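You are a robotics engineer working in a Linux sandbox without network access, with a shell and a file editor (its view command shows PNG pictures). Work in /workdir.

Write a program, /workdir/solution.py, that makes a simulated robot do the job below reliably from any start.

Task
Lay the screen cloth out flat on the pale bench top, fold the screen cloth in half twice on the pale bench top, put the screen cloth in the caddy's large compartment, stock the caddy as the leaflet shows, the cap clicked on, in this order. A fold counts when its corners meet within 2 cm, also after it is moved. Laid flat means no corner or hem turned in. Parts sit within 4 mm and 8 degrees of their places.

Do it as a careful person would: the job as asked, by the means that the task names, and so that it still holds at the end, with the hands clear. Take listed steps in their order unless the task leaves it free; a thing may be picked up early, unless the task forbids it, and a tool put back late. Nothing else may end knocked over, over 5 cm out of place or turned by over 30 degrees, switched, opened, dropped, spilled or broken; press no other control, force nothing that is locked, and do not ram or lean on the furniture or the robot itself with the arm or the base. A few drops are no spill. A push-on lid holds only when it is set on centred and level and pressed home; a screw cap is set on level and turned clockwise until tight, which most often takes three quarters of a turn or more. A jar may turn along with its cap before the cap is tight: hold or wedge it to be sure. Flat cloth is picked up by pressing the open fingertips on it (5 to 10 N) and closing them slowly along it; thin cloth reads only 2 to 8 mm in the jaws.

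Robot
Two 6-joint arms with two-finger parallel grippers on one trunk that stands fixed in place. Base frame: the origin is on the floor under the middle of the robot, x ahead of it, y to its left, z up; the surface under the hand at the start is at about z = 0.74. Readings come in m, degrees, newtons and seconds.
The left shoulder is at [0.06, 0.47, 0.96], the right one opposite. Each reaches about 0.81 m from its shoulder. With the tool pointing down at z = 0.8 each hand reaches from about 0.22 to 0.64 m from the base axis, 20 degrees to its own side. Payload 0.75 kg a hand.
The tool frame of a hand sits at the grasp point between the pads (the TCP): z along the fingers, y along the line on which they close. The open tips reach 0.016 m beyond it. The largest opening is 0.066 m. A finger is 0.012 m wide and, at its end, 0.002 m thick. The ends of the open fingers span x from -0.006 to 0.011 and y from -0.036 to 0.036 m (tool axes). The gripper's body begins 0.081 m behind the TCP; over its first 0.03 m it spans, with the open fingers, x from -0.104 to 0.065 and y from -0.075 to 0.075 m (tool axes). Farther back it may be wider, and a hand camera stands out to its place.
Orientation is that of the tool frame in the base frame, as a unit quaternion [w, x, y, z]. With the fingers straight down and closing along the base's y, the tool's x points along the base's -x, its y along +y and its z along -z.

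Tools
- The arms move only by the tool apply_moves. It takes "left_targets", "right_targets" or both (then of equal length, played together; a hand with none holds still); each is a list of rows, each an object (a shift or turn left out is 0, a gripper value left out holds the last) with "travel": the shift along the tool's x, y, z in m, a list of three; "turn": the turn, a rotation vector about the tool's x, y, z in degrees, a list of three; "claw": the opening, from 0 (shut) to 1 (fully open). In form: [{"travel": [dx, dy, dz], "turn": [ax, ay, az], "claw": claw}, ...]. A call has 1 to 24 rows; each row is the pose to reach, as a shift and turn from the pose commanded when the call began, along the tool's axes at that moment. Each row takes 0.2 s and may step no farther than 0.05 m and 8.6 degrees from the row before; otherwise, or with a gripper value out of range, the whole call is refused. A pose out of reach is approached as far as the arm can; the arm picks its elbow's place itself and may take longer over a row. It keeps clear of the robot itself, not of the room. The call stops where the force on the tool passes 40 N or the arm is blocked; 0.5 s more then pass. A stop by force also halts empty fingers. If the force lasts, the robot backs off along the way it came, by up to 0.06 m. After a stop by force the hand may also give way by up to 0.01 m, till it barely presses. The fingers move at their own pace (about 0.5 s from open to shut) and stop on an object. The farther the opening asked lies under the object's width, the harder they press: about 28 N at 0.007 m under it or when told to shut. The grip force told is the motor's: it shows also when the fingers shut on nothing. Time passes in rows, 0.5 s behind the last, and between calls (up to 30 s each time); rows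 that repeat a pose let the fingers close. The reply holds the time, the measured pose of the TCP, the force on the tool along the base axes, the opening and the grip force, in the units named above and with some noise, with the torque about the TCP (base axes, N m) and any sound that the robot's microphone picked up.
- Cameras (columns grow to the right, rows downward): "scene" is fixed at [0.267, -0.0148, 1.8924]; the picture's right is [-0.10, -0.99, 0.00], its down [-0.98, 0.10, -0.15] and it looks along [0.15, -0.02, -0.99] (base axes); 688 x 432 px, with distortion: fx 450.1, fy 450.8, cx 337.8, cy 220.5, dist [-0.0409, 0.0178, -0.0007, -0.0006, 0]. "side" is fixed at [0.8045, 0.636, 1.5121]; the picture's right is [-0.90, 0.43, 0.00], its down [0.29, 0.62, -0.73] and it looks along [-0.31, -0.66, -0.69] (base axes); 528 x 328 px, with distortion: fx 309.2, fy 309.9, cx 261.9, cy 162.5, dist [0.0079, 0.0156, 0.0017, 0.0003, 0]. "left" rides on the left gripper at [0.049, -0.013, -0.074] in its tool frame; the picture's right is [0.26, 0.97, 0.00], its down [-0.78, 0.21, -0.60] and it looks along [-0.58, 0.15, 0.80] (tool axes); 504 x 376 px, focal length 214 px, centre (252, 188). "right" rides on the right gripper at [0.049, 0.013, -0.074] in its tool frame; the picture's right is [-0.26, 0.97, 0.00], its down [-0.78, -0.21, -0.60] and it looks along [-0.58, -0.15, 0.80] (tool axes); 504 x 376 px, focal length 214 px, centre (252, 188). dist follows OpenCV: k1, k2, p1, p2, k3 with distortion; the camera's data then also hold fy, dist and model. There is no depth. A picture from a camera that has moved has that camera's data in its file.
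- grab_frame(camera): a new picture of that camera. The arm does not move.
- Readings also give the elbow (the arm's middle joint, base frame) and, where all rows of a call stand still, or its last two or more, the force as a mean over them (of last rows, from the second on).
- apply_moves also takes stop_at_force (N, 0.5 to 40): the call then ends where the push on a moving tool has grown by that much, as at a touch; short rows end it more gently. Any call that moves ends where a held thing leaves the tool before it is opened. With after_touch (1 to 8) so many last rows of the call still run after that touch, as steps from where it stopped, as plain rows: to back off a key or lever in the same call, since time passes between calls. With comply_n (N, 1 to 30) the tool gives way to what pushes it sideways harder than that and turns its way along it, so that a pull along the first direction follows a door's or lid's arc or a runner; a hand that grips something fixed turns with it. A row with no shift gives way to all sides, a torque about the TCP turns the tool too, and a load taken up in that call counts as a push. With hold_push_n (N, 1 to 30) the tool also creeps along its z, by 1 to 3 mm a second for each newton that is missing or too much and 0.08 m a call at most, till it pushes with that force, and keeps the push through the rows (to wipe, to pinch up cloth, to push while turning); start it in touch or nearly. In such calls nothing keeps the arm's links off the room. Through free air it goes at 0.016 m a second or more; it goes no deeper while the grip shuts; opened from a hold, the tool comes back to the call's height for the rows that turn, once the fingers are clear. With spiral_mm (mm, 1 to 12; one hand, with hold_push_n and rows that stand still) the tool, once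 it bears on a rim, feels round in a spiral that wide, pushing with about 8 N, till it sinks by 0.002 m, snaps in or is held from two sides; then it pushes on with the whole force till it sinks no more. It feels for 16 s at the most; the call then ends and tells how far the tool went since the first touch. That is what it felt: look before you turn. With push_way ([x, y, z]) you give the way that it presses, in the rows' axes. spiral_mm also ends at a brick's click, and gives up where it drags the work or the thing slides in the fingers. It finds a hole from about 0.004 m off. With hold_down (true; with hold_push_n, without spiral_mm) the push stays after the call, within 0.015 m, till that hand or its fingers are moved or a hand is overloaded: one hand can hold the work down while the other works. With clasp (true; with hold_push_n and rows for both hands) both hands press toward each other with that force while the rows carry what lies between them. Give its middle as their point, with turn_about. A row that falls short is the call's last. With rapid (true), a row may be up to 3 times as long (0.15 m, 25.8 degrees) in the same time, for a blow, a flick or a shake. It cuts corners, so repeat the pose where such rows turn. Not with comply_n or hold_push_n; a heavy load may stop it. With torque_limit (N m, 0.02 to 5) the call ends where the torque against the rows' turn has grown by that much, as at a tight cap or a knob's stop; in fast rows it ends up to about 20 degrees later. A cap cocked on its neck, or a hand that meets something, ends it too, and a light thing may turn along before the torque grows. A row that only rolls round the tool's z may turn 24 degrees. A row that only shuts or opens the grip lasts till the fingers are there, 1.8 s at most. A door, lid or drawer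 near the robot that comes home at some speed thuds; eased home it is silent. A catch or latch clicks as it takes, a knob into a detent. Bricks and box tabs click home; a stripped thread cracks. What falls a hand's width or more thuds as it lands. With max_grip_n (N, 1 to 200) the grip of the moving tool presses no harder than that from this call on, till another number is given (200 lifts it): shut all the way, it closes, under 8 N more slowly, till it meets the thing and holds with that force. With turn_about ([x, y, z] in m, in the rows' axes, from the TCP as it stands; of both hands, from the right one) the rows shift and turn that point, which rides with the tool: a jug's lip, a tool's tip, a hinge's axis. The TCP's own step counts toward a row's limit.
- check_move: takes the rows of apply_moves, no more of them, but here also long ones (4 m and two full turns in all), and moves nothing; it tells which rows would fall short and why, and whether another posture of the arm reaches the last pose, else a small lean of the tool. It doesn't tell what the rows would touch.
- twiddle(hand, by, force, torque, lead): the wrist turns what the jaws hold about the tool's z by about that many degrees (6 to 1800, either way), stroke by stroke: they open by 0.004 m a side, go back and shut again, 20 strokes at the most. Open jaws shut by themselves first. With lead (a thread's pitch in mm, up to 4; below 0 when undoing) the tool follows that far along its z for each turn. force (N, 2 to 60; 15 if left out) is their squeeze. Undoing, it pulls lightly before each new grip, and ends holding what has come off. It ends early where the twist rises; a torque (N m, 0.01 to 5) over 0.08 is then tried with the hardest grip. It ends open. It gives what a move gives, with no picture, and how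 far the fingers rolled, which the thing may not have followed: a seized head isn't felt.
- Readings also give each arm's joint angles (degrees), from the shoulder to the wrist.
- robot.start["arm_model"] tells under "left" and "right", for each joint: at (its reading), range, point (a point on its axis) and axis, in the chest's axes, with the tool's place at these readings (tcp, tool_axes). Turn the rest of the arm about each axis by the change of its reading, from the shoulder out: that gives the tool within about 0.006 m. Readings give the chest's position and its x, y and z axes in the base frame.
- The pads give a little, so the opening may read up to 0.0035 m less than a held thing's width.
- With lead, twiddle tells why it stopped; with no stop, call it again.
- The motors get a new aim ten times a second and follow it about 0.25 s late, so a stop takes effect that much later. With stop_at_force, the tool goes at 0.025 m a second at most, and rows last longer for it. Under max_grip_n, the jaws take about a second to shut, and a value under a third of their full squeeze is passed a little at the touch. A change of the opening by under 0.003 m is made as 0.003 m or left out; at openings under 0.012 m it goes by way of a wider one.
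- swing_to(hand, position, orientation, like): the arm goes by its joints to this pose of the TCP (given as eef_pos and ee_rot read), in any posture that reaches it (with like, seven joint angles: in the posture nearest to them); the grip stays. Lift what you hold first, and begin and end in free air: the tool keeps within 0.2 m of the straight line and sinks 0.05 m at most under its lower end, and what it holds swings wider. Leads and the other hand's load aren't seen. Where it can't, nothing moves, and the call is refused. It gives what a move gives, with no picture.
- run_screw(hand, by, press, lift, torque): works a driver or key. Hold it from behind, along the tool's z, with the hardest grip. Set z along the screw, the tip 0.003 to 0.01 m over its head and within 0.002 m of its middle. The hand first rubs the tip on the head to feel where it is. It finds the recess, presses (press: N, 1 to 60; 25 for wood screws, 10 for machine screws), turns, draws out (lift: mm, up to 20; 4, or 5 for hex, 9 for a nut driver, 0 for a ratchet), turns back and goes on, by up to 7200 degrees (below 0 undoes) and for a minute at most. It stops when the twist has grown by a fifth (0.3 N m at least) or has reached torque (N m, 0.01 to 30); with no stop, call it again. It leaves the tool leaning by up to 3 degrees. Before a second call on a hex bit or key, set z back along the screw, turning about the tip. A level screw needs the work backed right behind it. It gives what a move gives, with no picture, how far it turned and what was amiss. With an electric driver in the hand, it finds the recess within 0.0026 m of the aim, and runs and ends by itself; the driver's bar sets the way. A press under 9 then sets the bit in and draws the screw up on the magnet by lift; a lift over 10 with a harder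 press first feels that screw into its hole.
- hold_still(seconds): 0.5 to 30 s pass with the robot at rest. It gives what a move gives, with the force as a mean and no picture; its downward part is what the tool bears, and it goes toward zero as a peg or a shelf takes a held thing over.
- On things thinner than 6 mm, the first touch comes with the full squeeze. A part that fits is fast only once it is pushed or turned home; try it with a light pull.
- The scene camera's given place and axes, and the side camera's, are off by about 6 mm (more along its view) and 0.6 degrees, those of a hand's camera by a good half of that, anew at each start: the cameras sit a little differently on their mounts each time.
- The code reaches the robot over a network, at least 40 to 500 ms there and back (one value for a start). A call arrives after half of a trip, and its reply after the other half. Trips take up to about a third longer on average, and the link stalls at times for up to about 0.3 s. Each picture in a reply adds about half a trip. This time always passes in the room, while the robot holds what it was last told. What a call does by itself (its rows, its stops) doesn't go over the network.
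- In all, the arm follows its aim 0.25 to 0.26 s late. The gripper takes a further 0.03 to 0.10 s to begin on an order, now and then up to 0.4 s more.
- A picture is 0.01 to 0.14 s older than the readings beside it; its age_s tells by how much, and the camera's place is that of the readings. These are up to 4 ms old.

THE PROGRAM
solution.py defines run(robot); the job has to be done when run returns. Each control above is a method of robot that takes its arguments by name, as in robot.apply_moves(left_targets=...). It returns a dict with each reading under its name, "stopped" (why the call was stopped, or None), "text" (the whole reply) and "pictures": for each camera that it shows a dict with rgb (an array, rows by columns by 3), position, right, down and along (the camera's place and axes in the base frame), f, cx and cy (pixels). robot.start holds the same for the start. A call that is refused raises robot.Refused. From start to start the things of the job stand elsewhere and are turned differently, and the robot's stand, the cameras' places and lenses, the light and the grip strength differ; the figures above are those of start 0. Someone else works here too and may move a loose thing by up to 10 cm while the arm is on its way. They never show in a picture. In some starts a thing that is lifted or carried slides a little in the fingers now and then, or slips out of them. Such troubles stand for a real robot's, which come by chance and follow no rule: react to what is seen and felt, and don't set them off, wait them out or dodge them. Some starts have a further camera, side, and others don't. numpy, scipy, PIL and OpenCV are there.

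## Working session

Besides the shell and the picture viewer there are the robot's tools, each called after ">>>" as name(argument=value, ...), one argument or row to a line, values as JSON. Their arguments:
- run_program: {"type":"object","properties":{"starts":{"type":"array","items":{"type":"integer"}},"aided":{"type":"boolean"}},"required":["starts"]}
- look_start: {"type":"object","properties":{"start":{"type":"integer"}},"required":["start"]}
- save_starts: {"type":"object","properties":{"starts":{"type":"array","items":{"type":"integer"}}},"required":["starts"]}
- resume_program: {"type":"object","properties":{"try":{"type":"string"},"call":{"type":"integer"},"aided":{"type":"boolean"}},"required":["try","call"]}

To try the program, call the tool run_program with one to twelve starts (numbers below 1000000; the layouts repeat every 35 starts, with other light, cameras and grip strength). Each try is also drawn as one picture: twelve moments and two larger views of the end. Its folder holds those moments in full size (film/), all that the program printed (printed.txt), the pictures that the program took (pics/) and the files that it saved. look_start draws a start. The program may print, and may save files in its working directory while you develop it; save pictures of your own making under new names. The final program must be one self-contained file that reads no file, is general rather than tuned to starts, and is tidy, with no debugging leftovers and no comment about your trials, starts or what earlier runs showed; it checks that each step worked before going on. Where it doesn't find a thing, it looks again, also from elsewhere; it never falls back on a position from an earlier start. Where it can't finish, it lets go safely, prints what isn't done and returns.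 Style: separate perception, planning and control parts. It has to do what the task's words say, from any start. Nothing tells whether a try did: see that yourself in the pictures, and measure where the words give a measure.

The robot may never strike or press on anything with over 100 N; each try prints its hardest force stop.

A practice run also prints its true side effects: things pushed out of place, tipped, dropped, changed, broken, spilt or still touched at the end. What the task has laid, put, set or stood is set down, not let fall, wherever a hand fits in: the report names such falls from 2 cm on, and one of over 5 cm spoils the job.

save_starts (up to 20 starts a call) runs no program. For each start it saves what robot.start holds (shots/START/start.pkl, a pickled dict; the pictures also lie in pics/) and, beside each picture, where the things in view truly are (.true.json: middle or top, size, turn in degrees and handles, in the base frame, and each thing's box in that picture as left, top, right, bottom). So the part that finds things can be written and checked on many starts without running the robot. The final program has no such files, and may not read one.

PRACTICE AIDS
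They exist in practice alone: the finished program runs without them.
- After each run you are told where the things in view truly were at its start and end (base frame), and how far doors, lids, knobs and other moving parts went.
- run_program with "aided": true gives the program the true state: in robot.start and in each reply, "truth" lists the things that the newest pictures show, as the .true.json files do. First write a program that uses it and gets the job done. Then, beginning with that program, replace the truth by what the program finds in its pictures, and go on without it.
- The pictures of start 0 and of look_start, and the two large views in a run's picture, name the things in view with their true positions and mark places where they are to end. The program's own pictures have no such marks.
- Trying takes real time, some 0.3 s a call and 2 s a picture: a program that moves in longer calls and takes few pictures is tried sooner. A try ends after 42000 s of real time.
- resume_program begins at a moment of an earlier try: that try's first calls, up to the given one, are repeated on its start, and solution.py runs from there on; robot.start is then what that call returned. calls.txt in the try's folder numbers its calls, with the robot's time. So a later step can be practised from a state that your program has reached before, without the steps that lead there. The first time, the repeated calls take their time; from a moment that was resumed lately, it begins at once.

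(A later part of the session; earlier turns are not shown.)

```bash
cd /workdir/dev; cat >> a93.py <<'EOF'
print('first trials, hand frame (ahead,left)')
for p,r in R.items():
    H=[]
    for x in r:
        if x[1]==0 and x[6]<=2:
            a=np.radians(float(x[3])); M=np.array([[np.cos(a),np.sin(a)],[-np.sin(a),np.cos(a)]])
            H.append(M@(x[5]-x[4][:2])+[1.5*np.sin(np.radians(x[2])),0])
    H=np.array(H); print('HF',p,H.mean(0),H.std(0),len(H))
EOF
python3 a93.py 113 114 | grep HF; python3 - <<'EOF'
import pickle,glob
for f in sorted(glob.glob('/workdir/runs/114_start504/[kq]*.pkl'),key=lambda f:int(''.join(c for c in f.split('/')[-1] if c.isdigit()))):
    t=pickle.load(open(f,'rb'))['truth']['swab tube']; print(f.split('/')[-1],t['centre'],t['tilt'],t['n'],end=' | ')
EOF
```

```text
HF screen cleaner [ 0.3 -0.4] [0.8 0.6] 19
HF pump cap [ 1.4 -0.7] [0.7 0.7] 26
HF dusting brush [-0.4 -0.1] [1.1 0.9] 22
HF swab tube [-0.  -0.4] [0.8 0.9] 21
HF air bulb [-1.4  0.2] [0.9 0.9] 19
k073_held.pkl [0.295, 0.08, 0.789] 0 73 | k076_held.pkl [0.295, 0.08, 0.789] 0 76 | k078_held.pkl [0.295, 0.08, 0.789] 0 78 | k097_held.pkl [0.295, 0.08, 0.789] 0 97 | k099_held.pkl [0.295, 0.08, 0.789] 0 99 | k101_held.pkl [0.295, 0.08, 0.789] 0 101 | k110_held.pkl [0.295, 0.08, 0.789] 0 110 | k112_held.pkl [0.295, 0.08, 0.789] 0 112 | q0128.pkl [0.295, 0.08, 0.789] 0 128 | k140_held.pkl [0.295, 0.08, 0.789] 0 140 | k143_held.pkl [0.295, 0.08, 0.789] 0 143 | k145_held.pkl [0.295, 0.08, 0.789] 0 145 | k165_held.pkl [0.295, 0.08, 0.789] 0 165 | k169_held.pkl [0.295, 0.08, 0.789] 0 169 | k172_held.pkl [0.295, 0.08, 0.789] 0 172 | k181_held.pkl [0.295, 0.08, 0.789] 0 181 | k184_held.pkl [0.295, 0.08, 0.789] 0 184 | k198_held.pkl [0.295, 0.08, 0.789] 0 198 | k201_held.pkl [0.295, 0.08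, 0.789] 0 201 | k210_held.pkl [0.295, 0.08, 0.789] 0 210 | k213_held.pkl [0.295, 0.08, 0.789] 0 213 | k227_held.pkl [0.295, 0.08, 0.789] 0 227 | k230_held.pkl [0.295, 0.08, 0.789] 0 230 | k244_held.pkl [0.295, 0.08, 0.789] 0 244 | k247_held.pkl [0.295, 0.08, 0.789] 0 247 | k261_held.pkl [0.295, 0.08, 0.789] 0 261 | k264_held.pkl [0.295, 0.08, 0.789] 0 264 | k283_held.pkl [0.295, 0.08, 0.789] 0 283 | k286_held.pkl [0.295, 0.08, 0.789] 0 286 | k305_held.pkl [0.295, 0.08, 0.789] 0 305 | k308_held.pkl [0.295, 0.08, 0.789] 0 308 | q0318.pkl [0.295, 0.08, 0.789] 0 318 | k384_held.pkl [0.324, 0.1, 0.757] 90 384 | k387_held.pkl [0.324, 0.1, 0.757] 90 387 | k389_held.pkl [0.324, 0.1, 0.757] 90 389 | k398_held.pkl [0.324, 0.1, 0.757] 90 398 | k400_held.pkl [0.324, 0.1, 0.757] 90 400 | q0416.pkl [0.324, 0.1, 0.757] 90 416 | q0418.pkl [0.324, 0.1, 0.757] 90 418 | k430_held.pkl [0.324, 0.1, 0.757] 90 430 | k432_held.pkl [0.324, 0.1, 0.757] 90 432 | k434_held.pkl [0.324, 0.1, 0.757] 90 434 | 
```

```bash
cd /workdir/dev; sed -n 1,30p dry.py; cat ../runs/114_start504/pics/372_scene.json | head -c 900; echo; sed -n '/^class View/,/^def /p' ../src/20_percept_base.py
```

```text
# kinematic stand-in for catching bugs: imports /workdir/solution.py
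import sys,os,importlib.util,numpy as np
os.makedirs('/tmp/dry',exist_ok=True); os.chdir('/tmp/dry'); open('log.txt','w').close()
sp=importlib.util.spec_from_file_location('S','/workdir/solution.py'); S=importlib.util.module_from_spec(sp); sys.modules['S']=S; sp.loader.exec_module(S)
class Fake:
    class Refused(Exception): pass
    def __init__(s):
        s.p={k:S.stowed(k) for k in S.SIDES}; s.w={k:0.066 for k in S.SIDES}; s.t=0; s.C=[[0.28,0.03,0.741],[0.574,0.03,0.741],[0.574,-0.264,0.741],[0.28,-0.264,0.741]]; s.start=s.r()
    def r(s):
        d=dict(t=s.t,stopped=None,text='',truth=[dict(name='screen cloth',own_corners=s.C,top_z=0.75,lies_open=1)])
        for k in S.SIDES:
            p=S.forward(k,S.RIG[0].arms[k].aim) if S.RIG[0] and S.RIG[0].robot._r is s else s.p[k]
            d.update({k+'_eef_pos':p.place.tolist(),k+'_ee_rot':S.quaternion(p.axes),k+'_gripper_width':max(s.w[k],0.0032),k+'_contact_force':[0,0,0]})
        return d
    def apply_moves(s,**kw):
        for k in S.SIDES:
            rows=kw.get(k+'_targets')
            if rows:
                assert len(rows)<=24; n=len(rows)
                for r in rows: s.w[k]=r.get('claw',s.w[k]/0.066)*0.066
        s.t+=0.2*n+0.9; return s.r()
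    def swing_to(s,**kw): s.t+=1.5; return s.r()
    def hold_still(s,seconds): s.t+=seconds; return s.r()
    def grab_frame(s,camera):
        p=S.stowed('left'); a=p.axes@S.CAMERA_AXES['left']
        return {**s.r(),'pictures':{camera:dict(rgb=np.zeros((376,504,3),np.uint8),position=p.place,right=a[:,0],down=a[:,1],along=a[:,2],f=214,cx=252,cy=188)}}
def bench_at(dx=0,dy=0):
    b=S.Bench.__new__(S.Bench); b.corner=np.array([0.25+dx,0.48+dy]); b.tray=S.replace(S.TRAY,middle=np.array([0.33+dx,0.18+dy])); b.caddy=S.replace(S.CADDY,middle=np.array([0.5+dx,-0.435+dy])); b.cloth=None
    b.loose={S.BRUSH:S.resting(S.BRUSH,b.tray.middle,0.744)}; b.seated=[]; b.berth=0.045; b.failed={p:[] for p in S.PARTS}; b.fold_faces=None; return b
def rect(m,way,l,w): return S.Outline(np.array(m)+np.array([[l/2,w/2],[-l/2,w/2],[-l/2,-w/2],[l/2,-w/2]])@S.rot_z(way)[:2,:2].T)
{"position": [0.2239, 0.0453, 1.8996], "right": [-0.2805, -0.9599, 0.0], "down": [-0.9435, 0.2757, -0.1838], "along": [0.1765, -0.0516, -0.983], "f": 404.8, "cx": 337.8, "cy": 220.5, "fy": 405.4, "dist": [-0.0409, 0.0178, -0.0007, -0.0006, 0], "model": "radial", "age_s": 0.114}
```

```bash
cd /workdir/dev; cat > off.py <<'EOF'
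from dry import *
import json,glob,pickle
from PIL import Image
np.set_printoptions(precision=1,suppress=True,linewidth=200)
S.log=lambda *a:None; S.shot=lambda *a,**k:None
def scene(d,n):
    rgb=np.mean([np.array(Image.open('%s/pics/%03d_scene.png'%(d,k)).convert('RGB')) for k in (n,n+1)],0,dtype=np.float32)
    v=S.View({**json.load(open('%s/pics/%03d_scene.json'%(d,n))),'rgb':rgb}); v.pose=S.Pose(*pickle.load(open(d+'/ready.pkl','rb'))['scene']); return v
def surveys(d):
    N=sorted(int(f.split('/')[-1].split('_')[0]) for f in glob.glob(d+'/pics/*_scene.png')); return [n for n in N if n+1 in N and n-1 not in N]
def errors(d):
    E={s:S.ArmErrors(s) for s in S.SIDES}
    for s in E: E[s].values=pickle.load(open(d+'/ready.pkl','rb'))['arms'][s]['e']
    return E
EOF
cat > a94.py <<'EOF'
from off import *
d='/workdir/runs/114_start504'; b=None
for n in surveys(d):
    v=scene(d,n)
    if b is None: b=S.Bench(v)
    else: b.update(v)
    t=b.loose.get(S.TUBE); print(n,t and (1000*t.middle,round(t.tilt),round(S.heading(t.axis)),round(t.score,2)))
    if n==371:
        b.seated=[S.BOTTLE,S.CAP]; [b.loose.pop(p,0) for p in b.seated]
        for lean,yaw in ((38,75),(45,90),(52,90),(38,105)):
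            pose=S.grasp_pose(b.loose[S.BRUSH],yaw,lean); way=[S.Pose(p,pose.axes) for p in np.linspace(pose.place,S.drawn_back(pose).place,5)]
            print(lean,yaw,[[round(1000*S.clearance(S.hand_balls(w,.038),x.solids())) for w in way] for x in (t,S.resting(S.TUBE,np.array([.295,.08]),.744))])
EOF
python3 a94.py
```

```text
5 None
57 None
81 None
111 None
157 None
185 None
371 NoneTraceback (most recent call last):
  File "/workdir/dev/a94.py", line 12, in <module>
    print(lean,yaw,[[round(1000*S.clearance(S.hand_balls(w,.038),x.solids())) for w in way] for x in (t,S.resting(S.TUBE,np.array([.295,.08]),.744))])
                                                                 ^^^^^^^^
AttributeError: 'NoneType' object has no attribute 'solids'
```

```bash
cd /workdir/dev; head -22 ../runs/114_start504/log.txt | cut -c1-200; head -24 ../runs/113_start504/log.txt | cut -c1-200; ls ../runs/114_start504/pics/ | grep png | head -40 | tr '\n' ' '; cat ../src/60_setup.py
```

```text
[44 t102] CHECKPOINT ready real 140
[68 t143] hand sees screen cleaner [316.2, 346.8, 740.0] tilt 0 col 0.83 crisp 0.57 TRUE([312.0, 353.0] foot 740.0 tilt 0)
[68 t143] take screen cleaner left 12 315 300 seen ([316.2, 346.8, 740.0], 0, 0.83) TRUE([312.0, 353.0] foot 740.0 tilt 0)
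[71 t150] gripped 0.0345 TRUE([311.0, 353.0] foot 740.0 tilt 0)
[73 t152] inspect shift [-0.6, 0.3, 1.6] tilt 0.3 score 0.58 foot [316.1, 347.8, 782.3] w 0.0345 TRUE([311.0, 353.0] foot 783.0 tilt 0)
[76 t164] inspect shift [0.5, -0.2, -0.2] tilt 0.4 score 0.59 foot [341.4, -67.6, 782.4] w 0.0345 TRUE([341.0, -63.0] foot 783.0 tilt 0)
[78 t170] inspect shift [0.0, -0.0, 0.1] tilt 0.5 score 0.59 foot [342.1, -67.5, 753.7] w 0.0345 TRUE([342.0, -63.0] foot 755.0 tilt 0)
[80 t176] ease 0.008 [-0.4, 0.3, -2.4] err [ 0.06 -0.17 -0.13 -0.24  0.18  0.01] moved [-0.06 -0.03  0.9   0.04 -1.03 -0.06] way [-0.  -0.1  1.  -0.5 -1.   0.2] trim [ 0.   -0.11  0.   -0.25  0.   -0.
[81 t177] ease 0.005 [-0.5, 0.1, -1.2] err [-0.09 -0.2   0.17  0.17 -0.18 -0.27] moved [ 0.21 -0.02  0.38 -0.43 -0.27  0.35] way [ 0.7 -0.7  1.  -0.7 -1.   1. ] trim [-0.05  0.04  0.12 -0.03 -0.17 -0.
[82 t178] ease 0.0025 [-0.2, 0.6, -0.6] err [-0.02 -0.17  0.26  0.1  -0.39 -0.24] moved [-0.02 -0.06  0.47  0.06 -0.31  0.03] way [ 1.  -1.   1.  -0.9 -1.   1. ] trim [ 0.03  0.22 -0.04 -0.19 -0.    0
[83 t179] ease 0.0 [-0.2, -0.4, 1.5] err [ 0.03  0.03  0.24 -0.2  -0.29  0.22] moved [ 0.   -0.23  0.55  0.28 -0.62 -0.4 ] way [ 1. -1.  1. -1. -1.  1.] trim [ 0.03  0.38 -0.27 -0.27  0.35  0.19]
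[85 t182] down [0.0, -0.5, 4.2] [-2.   5.   4.2] TRUE([344.0, -64.0] foot 740.0 tilt 1)
[88 t186] hand sees screen cleaner [344.1, -68.6, 740.0] tilt 0 col 0.83 crisp 0.58 TRUE([344.0, -64.0] foot 740.0 tilt 0)
[88 t186] set [344.0, -68.0, 740.0] TRUE([344.0, -64.0] foot 740.0 tilt 0)
[93 t198] hand sees screen cleaner [342.5, -66.3, 740.0] tilt 0 col 0.77 crisp 0.57 TRUE([344.0, -64.0] foot 740.0 tilt 0)
[93 t198] take screen cleaner right 0 60 15 seen ([342.5, -66.3, 740.0], 0, 0.77) TRUE([344.0, -64.0] foot 740.0 tilt 0)
[95 t203] gripped 0.0345 TRUE([344.0, -64.0] foot 740.0 tilt 0)
[97 t205] inspect shift [-0.6, -0.5, -0.1] tilt 0.3 score 0.59 foot [342.9, -66.3, 782.0] w 0.0343 TRUE([343.0, -64.0] foot 783.0 tilt 0)
[99 t216] inspect shift [0.1, -0.0, 0.4] tilt 0.1 score 0.61 foot [617.0, -406.0, 791.4] w 0.0343 TRUE([622.0, -400.0] foot 793.0 tilt 0)
[99 t216] socket [-0.8, -0.3] shine 0.53 share 1.00 [598.5, -364.3]
[101 t226] inspect shift [0.2, 0.1, 0.4] tilt 0.2 score 0.61 foot [597.8, -364.0, 786.7] w 0.0343 TRUE([602.0, -358.0] foot 788.0 tilt 0)
[103 t232] ease 0.008 [0.5, 0.7, 1.8] err [-0.13 -0.    0.37  0.19 -0.3  -0.25] moved [ 0.1  -0.01  0.3  -0.13 -0.4   0.02] way [-0.   0.2  1.  -1.  -1.  -0. ] trim [0. 0. 0. 0. 0. 0.]
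[44 t102] CHECKPOINT ready real 127
[68 t144] hand sees screen cleaner [316.2, 347.2, 740.0] tilt 0 col 0.83 crisp 0.57 TRUE([312.0, 353.0] foot 740.0 tilt 0)
[68 t144] take screen cleaner left 12 315 300 seen ([316.2, 347.2, 740.0], 0, 0.83) TRUE([312.0, 353.0] foot 740.0 tilt 0)
[73 t152] gripped 0.0343 TRUE([311.0, 353.0] foot 740.0 tilt 0)
[75 t154] inspect shift [0.8, 0.0, 1.1] tilt 0.4 score 0.58 foot [315.1, 345.8, 781.6] w 0.0343 TRUE([311.0, 351.0] foot 783.0 tilt 0)
[78 t167] inspect shift [0.3, 0.4, 0.1] tilt 0.5 score 0.60 foot [340.8, -68.4, 783.1] w 0.0343 TRUE([341.0, -65.0] foot 784.0 tilt 0)
[80 t172] inspect shift [-0.3, 0.1, -0.1] tilt 0.5 score 0.60 foot [340.8, -68.4, 754.9] w 0.0343 TRUE([341.0, -65.0] foot 756.0 tilt 0)
[85 t182] down [0.5, -0.7, 4.1] [-0.5  2.1  3.5] TRUE([344.0, -65.0] foot 740.0 tilt 0)
[88 t187] hand sees screen cleaner [344.1, -69.0, 740.0] tilt 0 col 0.84 crisp 0.58 TRUE([344.0, -65.0] foot 740.0 tilt 0)
[88 t187] set [344.0, -68.0, 740.0] TRUE([344.0, -65.0] foot 740.0 tilt 0)
[93 t198] hand sees screen cleaner [343.0, -67.0, 740.0] tilt 0 col 0.77 crisp 0.56 TRUE([344.0, -65.0] foot 740.0 tilt 0)
[93 t198] take screen cleaner right 0 60 15 seen ([343.0, -67.0, 740.0], 0, 0.77) TRUE([344.0, -65.0] foot 740.0 tilt 0)
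[95 t204] gripped 0.0343 TRUE([344.0, -64.0] foot 740.0 tilt 0)
[97 t205] inspect shift [-0.6, -0.3, 0.8] tilt 0.4 score 0.58 foot [343.1, -67.4, 782.1] w 0.034 TRUE([343.0, -65.0] foot 783.0 tilt 0)
[99 t215] inspect shift [0.2, -0.3, -0.4] tilt 0.4 score 0.61 foot [617.1, -406.6, 792.0] w 0.034 TRUE([622.0, -400.0] foot 793.0 tilt 0)
[99 t215] socket [-0.4, -2.0] shine 0.52 share 1.00 [598.6, -364.5]
[101 t225] inspect shift [0.1, 0.1, -0.2] tilt 0.3 score 0.61 foot [597.0, -364.3, 787.0] w 0.034 TRUE([601.0, -359.0] foot 788.0 tilt 0)
[104 t232] above [-3.1, 0.4, 0.5] TRUE([600.0, -359.0] foot 775.0 tilt 0)
[105 t234] sunk 0.009 [-0.3, 0.0, -7.6] [-1.7  0.6  1.3] TRUE([602.0, -359.0] foot 767.0 tilt 1)
[106 t235] sunk 0.015 [0.8, 0.0, -12.4] [0.3 0.  0.8] TRUE([603.0, -359.0] foot 762.0 tilt 1)
[107 t237] sunk 0.03270000000000001 [0.9, 0.0, -30.4] [ 1.8 -0.1  0.5] TRUE([603.0, -359.0] foot 744.0 tilt 1)
[110 t240] in_seat screen cleaner [1.4, 0.2, 0.6] tilt 0.0 score 0.49 TRUE([604.0, -359.0] foot 744.0 tilt 0)
[110 t240] STOCKED screen cleaner
[115 t255] hand sees pump cap [503.5, 186.2, 740.0] tilt 0 col 0.82 crisp 0.82 TRUE([501.0, 192.0] foot 740.0 tilt 0)
000_left.png 000_right.png 000_scene.png 000_side.png 005_scene.png 006_scene.png 007_scene.png 009_left.png 012_left.png 014_left.png 017_left.png 021_left.png 023_left.png 026_left.png 030_left.png 034_right.png 036_right.png 039_right.png 041_right.png 044_right.png 046_right.png 049_right.png 053_right.png 057_scene.png 058_scene.png 061_left.png 063_left.png 066_left.png 068_left.png 072_right.png 074_right.png 076_right.png 079_right.png 081_scene.png 082_scene.png 084_left.png 090_left.png 094_left.png 097_left.png 108_left.png 

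# ======================================================================================
# The job: getting ready
# ======================================================================================

SURVEY_POSES = {        # azimuth, reach, height, lean, twist
    "left": [(58, 0.42, 0.97, 0, -20), (48, 0.54, 0.95, 0, 30), (45, 0.62, 0.94, 25, -30), (35, 0.48, 0.94, -10, -60),
             (20, 0.42, 0.94, 0, 60), (25, 0.32, 0.95, 10, 0), (60, 0.56, 0.94, 20, -70), (38, 0.46, 0.98, -15, 70)],
    "right": [(50, 0.40, 0.97, 0, -20), (48, 0.54, 0.95, 0, 30), (45, 0.62, 0.94, 25, -30), (28, 0.52, 0.92, -10, -50),
              (10, 0.50, 0.92, 0, 60), (25, 0.32, 0.92, 10, 0), (30, 0.56, 0.90, 15, -70), (35, 0.44, 0.96, -15, 70)]}


def get_ready(rig):
    """Clear the scene camera's view and calibrate the cameras and arms on the bench top."""
    for side in SIDES:
        here = rig.arms[side].pose
        rig.swing(side, Pose(at_height(here.place, max(here.place[2], 1.0)), hand_axes(0)))
    rig.travel({side: stowed(side) for side in SIDES}, openings={side: FULL_OPENING for side in SIDES})
    scene, views = rig.look("scene", 3), {side: [] for side in SIDES}
    given = scene.pose
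    for attempt in range(2):
        for side in SIDES:
            for azimuth, reach, z, lean, twist in SURVEY_POSES[side]:
                rig.travel({side: polar_pose(side, azimuth - 6 * attempt, reach - 0.04 * attempt, z, lean, twist)})
                views[side].append(rig.look(side))
            rig.travel({side: stowed(side)})
        scene.pose, errors = given, {side: ArmErrors(side) for side in SIDES}
        misfit = calibrate(scene, views, errors)
        if misfit < 6:
            rig.scene_pose = scene.pose
            for side in SIDES:
                rig.arms[side].errors = errors[side]
            return scene
    raise Trouble("the cameras could not be calibrated on the bench top")
```

```bash
cd /workdir; ls; ls src dev; wc -l src/*.py; ls runs 2>/dev/null | tail -30
```

```text
dev
pics
runs
shots
solution.py
src
src_ctx16
src_ctx17
src_ctx18
src_ctx20
src_ctx21
src_ctx23
src_ctx26
src_ctx27
start0
view
dev:
a1.py
a10.py
a11.py
a12.py
a13.py
a14.py
a15.py
a16.py
a17.py
a18.py
a19.py
a2.py
a20.py
a21.py
a22.py
a23.py
a24.py
a25.py
a26.py
a27.py
a28.py
a29.py
a3.py
a30.py
a31.py
a32.py
a33.py
a34.py
a35.py
a36.py
a37.py
a38.py
a39.py
a4.py
a40.py
a41.py
a42.py
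a43.py
a44.py
a45.py
a46.py
a47.py
a48.py
a5.py
a6.py
a7.py
a8.py
a9.py
a93.py
a94.py
build.py
c1.py
cal.py
calviews.py
count
d10.py
d11.py
d12.py
d13.py
d9.py
d_.py
data.py
dbg.py
dry.py
e1.py
e10.py
e11.py
e12.py
e13.py
e14.py
e15.py
e16.py
e17.py
e18.py
e19.py
e2.py
e20.py
e3.py
e30.py
e31.py
e32.py
e33.py
e34.py
e4.py
e40.py
e41.py
e5.py
e6.py
e7.py
e8.py
e9.py
ed.py
eg.py
eh.py
f.sh
f0.txt
f12.txt
f2.py
fake.py
fing.py
fit.py
kd.py
kin.py
lag.py
lay.py
lg.sh
lib.py
lib_old.py
m1.py
m2.py
m3.py
m4.py
m5.py
off.py
prof.py
r.sh
r0.txt
r12.txt
reg.py
reg0.pkl
reg12.pkl
show.py
show2.py
src_051
src_053
src_054
src_055
src_065
src_066
sum4.py
sum5.py
sum6.py
t1.py
t10.py
t11.py
t12.py
t13.py
t14.py
t15.py
t16.py
t17.py
t18.py
t19.py
t2.py
t20.py
t21.py
t22.py
t23.py
t3.py
t4.py
t5.py
t6.py
t7.py
t8.py
t9.py
tcal.py
util.py
var.py
views0.pkl
views12.pkl
views3.pkl
x.py
x1.py
x2.py
x3.py
x4.py
x5.py
z.py
zc.py
zk.py
zz.py

src:
00_head.py
10_geometry.py
20_percept_base.py
21_calibration.py
22_cloth_view.py
23_things_view.py
24_bench.py
30_plan_base.py
31_plan_hands.py
32_plan_parts.py
33_plan_cloth.py
34_plan_folds.py
50_control.py
51_cloth_skills.py
52_part_skills.py
60_setup.py
62_part_jobs.py
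63_cloth_jobs.py
64_fold_jobs.py
70_run.py
    29 src/00_head.py
   289 src/10_geometry.py
    76 src/20_percept_base.py
   200 src/21_calibration.py
   232 src/22_cloth_view.py
   345 src/23_things_view.py
   161 src/24_bench.py
    90 src/30_plan_base.py
   211 src/31_plan_hands.py
   216 src/32_plan_parts.py
   282 src/33_plan_cloth.py
   146 src/34_plan_folds.py
   290 src/50_control.py
   187 src/51_cloth_skills.py
   222 src/52_part_skills.py
    35 src/60_setup.py
   171 src/62_part_jobs.py
   231 src/63_cloth_jobs.py
   139 src/64_fold_jobs.py
    42 src/70_run.py
  3594 total
112_start176
112_start177
112_start178
112_start179
112_start180
112_start181
113_start171
113_start175
113_start500
113_start501
113_start502
113_start503
113_start504
113_start505
113_start506
113_start507
113_start508
113_start509
114_start171
114_start503
114_start504
114_start508
114_start509
114_start510
114_start511
114_start512
114_start513
114_start514
114_start515
114_start516
```

```bash
cd /workdir; cat src/50_control.py
```

```text
# ======================================================================================
# Control: soft arms that follow true poses
# ======================================================================================

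ROW_TIME, ROWS_PER_CALL = 0.2, 24
ROW_SHIFT, ROW_TURN = 0.048, 8.2


def quaternion(axes):
    x, y, z, w = Rotation.from_matrix(axes).as_quat()
    return [float(w), float(x), float(y), float(z)]


def eased(count):
    """Shares of a way after each of count rows, with a soft start and stop."""
    t = np.arange(1, count + 1) / count
    return t - 0.6 * np.sin(2 * np.pi * t) / (2 * np.pi)


def rows_needed(start, goal, speed):
    turn = np.degrees(length(turn_vector(start.axes.T @ goal.axes)))
    return int(np.ceil(1.6 * max(length(goal.place - start.place) / (speed * ROW_TIME), turn / 7.0, 0.6)))


def straight(start, goal, speed=0.15, count=None):
    """Poses that take the fingertips along a straight line."""
    turn = turn_vector(start.axes.T @ goal.axes)
    return [Pose.with_tip(start.tip + t * (goal.tip - start.tip), start.axes @ turn_matrix(t * turn))
            for t in eased(count or rows_needed(start, goal, speed))]


def around(side, start, goal, speed=0.2):
    """Poses that take the hand round its shoulder, never twisting the wrist past its stop."""
    def coordinates(pose):
        reach = pose.place - SHOULDER[side]
        axes = rot_z(-heading(reach)) @ pose.axes
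        axis = np.cross(-UP, axes[:, 2])
        lean = unit(axis) * np.arctan2(length(axis), -axes[2, 2])
        twist = heading((turn_matrix(-lean) @ axes @ FINGERS_DOWN)[:, 0])
        return np.r_[heading(reach), length(reach[:2]), reach[2], twist, lean]

    def pose_at(c):
        return Pose(SHOULDER[side] + at_height(c[1] * direction(c[0]), c[2]),
                    rot_z(c[0]) @ turn_matrix(c[4:]) @ rot_z(c[3]) @ FINGERS_DOWN)

    first, change = coordinates(start), coordinates(goal) - coordinates(start)
    fine = [pose_at(first + t * change) for t in np.linspace(0, 1, 9)]
    count = int(np.ceil(sum(rows_needed(a, b, speed) - 0.5 for a, b in zip(fine, fine[1:]))))
    return [pose_at(first + t * change) for t in eased(count)]


class Arm:
    """One arm: its errors, where it was told to be, and where the motors say it is."""

    def __init__(self, side):
        self.side, self.errors = side, ArmErrors(side)
        self.joints = self.command = self.aim = None
        self.way, self.trim = np.ones(6), np.zeros(6)
        self.width = self.opening = FULL_OPENING
        self.force, self.in_step, self.misses = np.zeros(3), False, 0

    def update(self, reply):
        w, x, y, z = reply[self.side + "_ee_rot"]
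        read = Pose(np.array(reply[self.side + "_eef_pos"]), Rotation.from_quat([x, y, z, w]).as_matrix())
        self.joints, self.width = inverse(self.side, read), reply[self.side + "_gripper_width"]
        self.force = np.array(reply.get(self.side + "_mean force", reply[self.side + "_contact_force"]))

    @property
    def pose(self):
        return self.errors.true_pose(self.joints)

    @property
    def goal(self):
        return self.errors.true_pose(self.aim)

    @property
    def held_up(self):
        """By how much something keeps the fingertips above their goal."""
        return self.pose.tip[2] - self.goal.tip[2]

    def lag(self):
        """By how much each joint stays off its command, from weight and from friction."""
        shoulder, elbow, wrist = gravity_levers(self.aim)
        sag = np.array([0, 3.0 * shoulder, 1.6 * elbow, 0, 1.2 * wrist, 0])
        friction = np.array([0.13, 0.17 + 1.7 * shoulder, 0.45, 0.08, 0.2, 0.18])
        return sag - friction * self.way + self.trim

    def command_for(self, pose):
        """Take aim at a true pose and give the pose to command for it."""
        aim = self.errors.motor_angles(pose)
        self.way = np.clip(self.way + (aim - self.aim) / 0.08, -1, 1)
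        self.aim = aim
        return forward(self.side, aim - self.lag())

    def lost_command(self):
        """After a stop, the commanded pose is the measured one."""
        self.aim, self.way, self.in_step = self.joints.copy(), np.zeros(6), False
        self.command = forward(self.side, self.aim)


class Rig:
    """The robot: moves in true poses, and pictures with true camera poses."""

    def __init__(self, robot):
        self.robot, self.arms = robot, {side: Arm(side) for side in SIDES}
        self.scene_pose, self.reply, self.heard = None, None, ""
        self.take(robot.start)
        for arm in self.arms.values():
            arm.lost_command()

    def take(self, reply):
        self.reply, self.heard = reply, self.heard + str(reply.get("heard") or "")
        for arm in self.arms.values():
            arm.update(reply)
        return reply

    @property
    def errors(self):
        return {side: arm.errors for side, arm in self.arms.items()}

    @property
    def goals(self):
        return {side: arm.goal for side, arm in self.arms.items()}

    def swing(self, side, pose):
        """Go to a pose through free air, if there is a way; this also makes the commanded pose known exactly."""
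        arm = self.arms[side]
        before = arm.command, arm.aim, arm.way, arm.trim, False
        for short in (0.0, 0.01, 0.03):
            arm.trim, arm.in_step = np.zeros(6), True
            arm.command = arm.command_for(pose.shifted(short * unit(SHOULDER[side] - pose.place)))
            try:
                if self.take(self.robot.swing_to(hand=side, position=arm.command.place.tolist(),
                                                 orientation=quaternion(arm.command.axes)))["stopped"]:
                    arm.lost_command()
                return
            except self.robot.Refused:
                log('REFUSED swing', side, traceback.format_exc()[-300:])  #D
                arm.command, arm.aim, arm.way, arm.trim, arm.in_step = before

    def play(self, paths, openings=None, **options):
        """Follow a list of true poses with each hand named; openings gives widths, one or one a row."""
        openings = openings or {}
        count = max([len(path) for path in paths.values()] + [np.size(widths) for widths in openings.values()])
        padded = lambda items: list(items) + [items[-1]] * (count - len(items))
        sides = [side for side in SIDES if side in paths or side in openings]
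        commands = {side: [self.arms[side].command_for(pose) for pose in padded(paths[side])] if side in paths
                    else [self.arms[side].command] * count for side in sides}
        widths = {side: padded(np.atleast_1d(openings[side])) for side in openings}
        steps, last = [], {side: self.arms[side].command for side in sides}
        for i in range(count):
            pieces = max(self.pieces(last[side], commands[side][i]) for side in sides)
            for k in range(1, pieces + 1):
                steps.append({side: (self.between(last[side], commands[side][i], k / pieces),
                                     widths[side][i] if side in widths else None) for side in sides})
            last = {side: commands[side][i] for side in sides}
        size = int(np.ceil(len(steps) / np.ceil(len(steps) / ROWS_PER_CALL)))
        for first in range(0, len(steps), size):
            chunk = steps[first:first + size]
            rows = {side + "_targets": [self.row(self.arms[side], *step[side]) for step in chunk] for side in sides}
            reply = self.take(self.robot.apply_moves(**rows, **options))
            for side in sides:
                self.arms[side].command, width = chunk[-1][side]
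                if width is not None:
                    self.arms[side].opening = width
                if reply["stopped"]:
                    self.arms[side].lost_command()
            if reply["stopped"]:
                break
        return reply

    @staticmethod
    def pieces(start, goal):
        turn = np.degrees(length(turn_vector(start.axes.T @ goal.axes)))
        return int(max(length(goal.place - start.place) / ROW_SHIFT, turn / ROW_TURN)) + 1

    @staticmethod
    def between(start, goal, share):
        return Pose(start.place + share * (goal.place - start.place),
                    start.axes @ turn_matrix(share * turn_vector(start.axes.T @ goal.axes)))

    @staticmethod
    def row(arm, pose, width):
        row = {"travel": arm.command.local(pose.place).tolist(),
               "turn": np.degrees(turn_vector(arm.command.axes.T @ pose.axes)).tolist()}
        if width is not None:
            row["claw"] = float(np.clip(width / FULL_OPENING, 0, 1))
        return row

    def move(self, side, *poses, speed=0.15, opening=None, **options):
        """Go straight through the poses, one after the other."""
        stations = [self.arms[side].goal, *poses]
        path = [pose for a, b in zip(stations, stations[1:]) for pose in straight(a, b, speed)]
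        return self.play({side: path}, None if opening is None else {side: opening}, **options)

    def glide(self, goals, speed=0.15, openings=None, **options):
        """Take each hand named straight to its goal, all in the same time."""
        count = max(rows_needed(self.arms[side].goal, goal, speed) for side, goal in goals.items())
        return self.play({side: straight(self.arms[side].goal, goal, count=count) for side, goal in goals.items()},
                         openings, **options)

    def travel(self, goals, speed=0.25, openings=None):
        """Take each hand named round its shoulder to its goal, clear of the other arm."""
        paths = transit(self.goals, goals, speed)
        if paths is None:
            for side, path in ways_home(self.goals, speed):
                self.play({side: path})
            paths = transit(self.goals, goals, speed)
        if paths is None:
            raise Mishap("the arms are in each other's way")
        return self.play(paths, openings)

    def resume(self, side):
        """After a stop or a move that fell short, make the commanded pose known again."""
        self.swing(side, self.arms[side].pose.shifted(UP * 0.01))

    def withdraw(self, side):
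        """Draw the hand back along its fingers to a safe height."""
        arm = self.arms[side]
        if arm.pose.tip[2] < SAFE_Z - 0.018:
            self.move(side, backed_off(self.goals, side))
        if not arm.in_step or length(arm.pose.tip - arm.goal.tip) > 0.006:
            self.resume(side)
            if arm.pose.tip[2] < SAFE_Z - 0.018:
                self.move(side, backed_off(self.goals, side))

    def stow(self, *sides):
        for side in sides:
            self.withdraw(side)
        away = [side for side in sides if length(self.arms[side].goal.place - stowed(side).place) > 0.02]
        if away:
            self.travel({side: stowed(side) for side in away}, speed=0.3)
        for side in sides:
            if not self.arms[side].in_step:
                self.swing(side, stowed(side))

    def fetch(self, side, pose, opening):
        """Bring one empty hand to a pose in free air, with the other out of the way."""
        self.stow(*(other for other in SIDES if other != side))
        self.withdraw(side)
        self.travel({side: pose}, openings={side: opening})
        self.withdraw(side)

    def settle(self, side, tolerance=0.001, tries=3):
        """Trim the command until the hand is at its goal, unless it is so far off that something must be in its way."""
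        arm = self.arms[side]
        for _ in range(tries):
            if not tolerance < length(arm.pose.tip - arm.goal.tip) < 0.009:
                break
            error = arm.aim - arm.joints
            turned = (error * arm.way < 0) & (abs(error) > 0.1)
            arm.trim -= np.where(turned, 0.0, error * (abs(error) > 0.03))
            arm.way = np.where(turned, np.sign(error), arm.way)
            self.play({side: [arm.goal] * 2})

    def ease_down(self, side, pose, tolerance=0.003, tries=3):
        """Come down to a pose in free air by small steps, trimming the command after each; anew if the hand ends off it.
        The way is aslant, so that each joint keeps turning one way and its friction stays the same."""
        arm = self.arms[side]
        slope = at_height(0.35 * direction(heading(pose.place - SHOULDER[side]) + 35), 1)
        self.move(side, pose.shifted(slope * 0.012), speed=0.05)
        for height in (0.008, 0.005, 0.0025, 0.0):
            before, station = arm.joints, pose.shifted(slope * height)
            self.play({side: straight(arm.goal, station, speed=0.04) + [station]})
            error = arm.aim - arm.joints
            ahead = (abs(arm.joints - before) < 0.03) & (error * arm.way < 0)
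            log('ease', height, mm(arm.pose.tip - station.tip), 'err', error.round(2), 'moved', (arm.joints - before).round(2), 'way', arm.way.round(1), 'trim', arm.trim.round(2))  #D
            arm.trim -= np.clip(0.9 * error, -0.4, 0.4) * ~ahead
        if tries > 1 and length((arm.pose.tip - pose.tip) * [1, 1, 0.5]) > tolerance:
            log('ease again')  #D
            self.ease_down(side, pose, tolerance, tries - 1)

    def grip(self, openings, rows=3, **options):
        """Take the fingers of each hand named to a width, evenly over some rows."""
        widths = {side: np.linspace(self.arms[side].width, width, rows + 1)[1:] for side, width in openings.items()}
        return self.play({}, widths, **options)

    def look(self, camera, frames=1):
        pictures = [self.robot.grab_frame(camera=camera)["pictures"][camera] for _ in range(frames)]
        view = View({**pictures[-1], "rgb": np.mean([picture["rgb"] for picture in pictures], axis=0, dtype=np.float32)})
        if camera in SIDES:
            axes = view.pose.axes @ CAMERA_AXES[camera].T
            view.joints = inverse(camera, Pose(view.pose.place - axes @ CAMERA_PLACE[camera], axes))
            arm = self.arms[camera]
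            view.pose, view.hidden = arm.errors.camera_pose(view.joints), finger_mask(view, arm.errors.camera_on_hand(), arm.width)
        elif self.scene_pose is not None:
            view.pose = self.scene_pose
        return view
```

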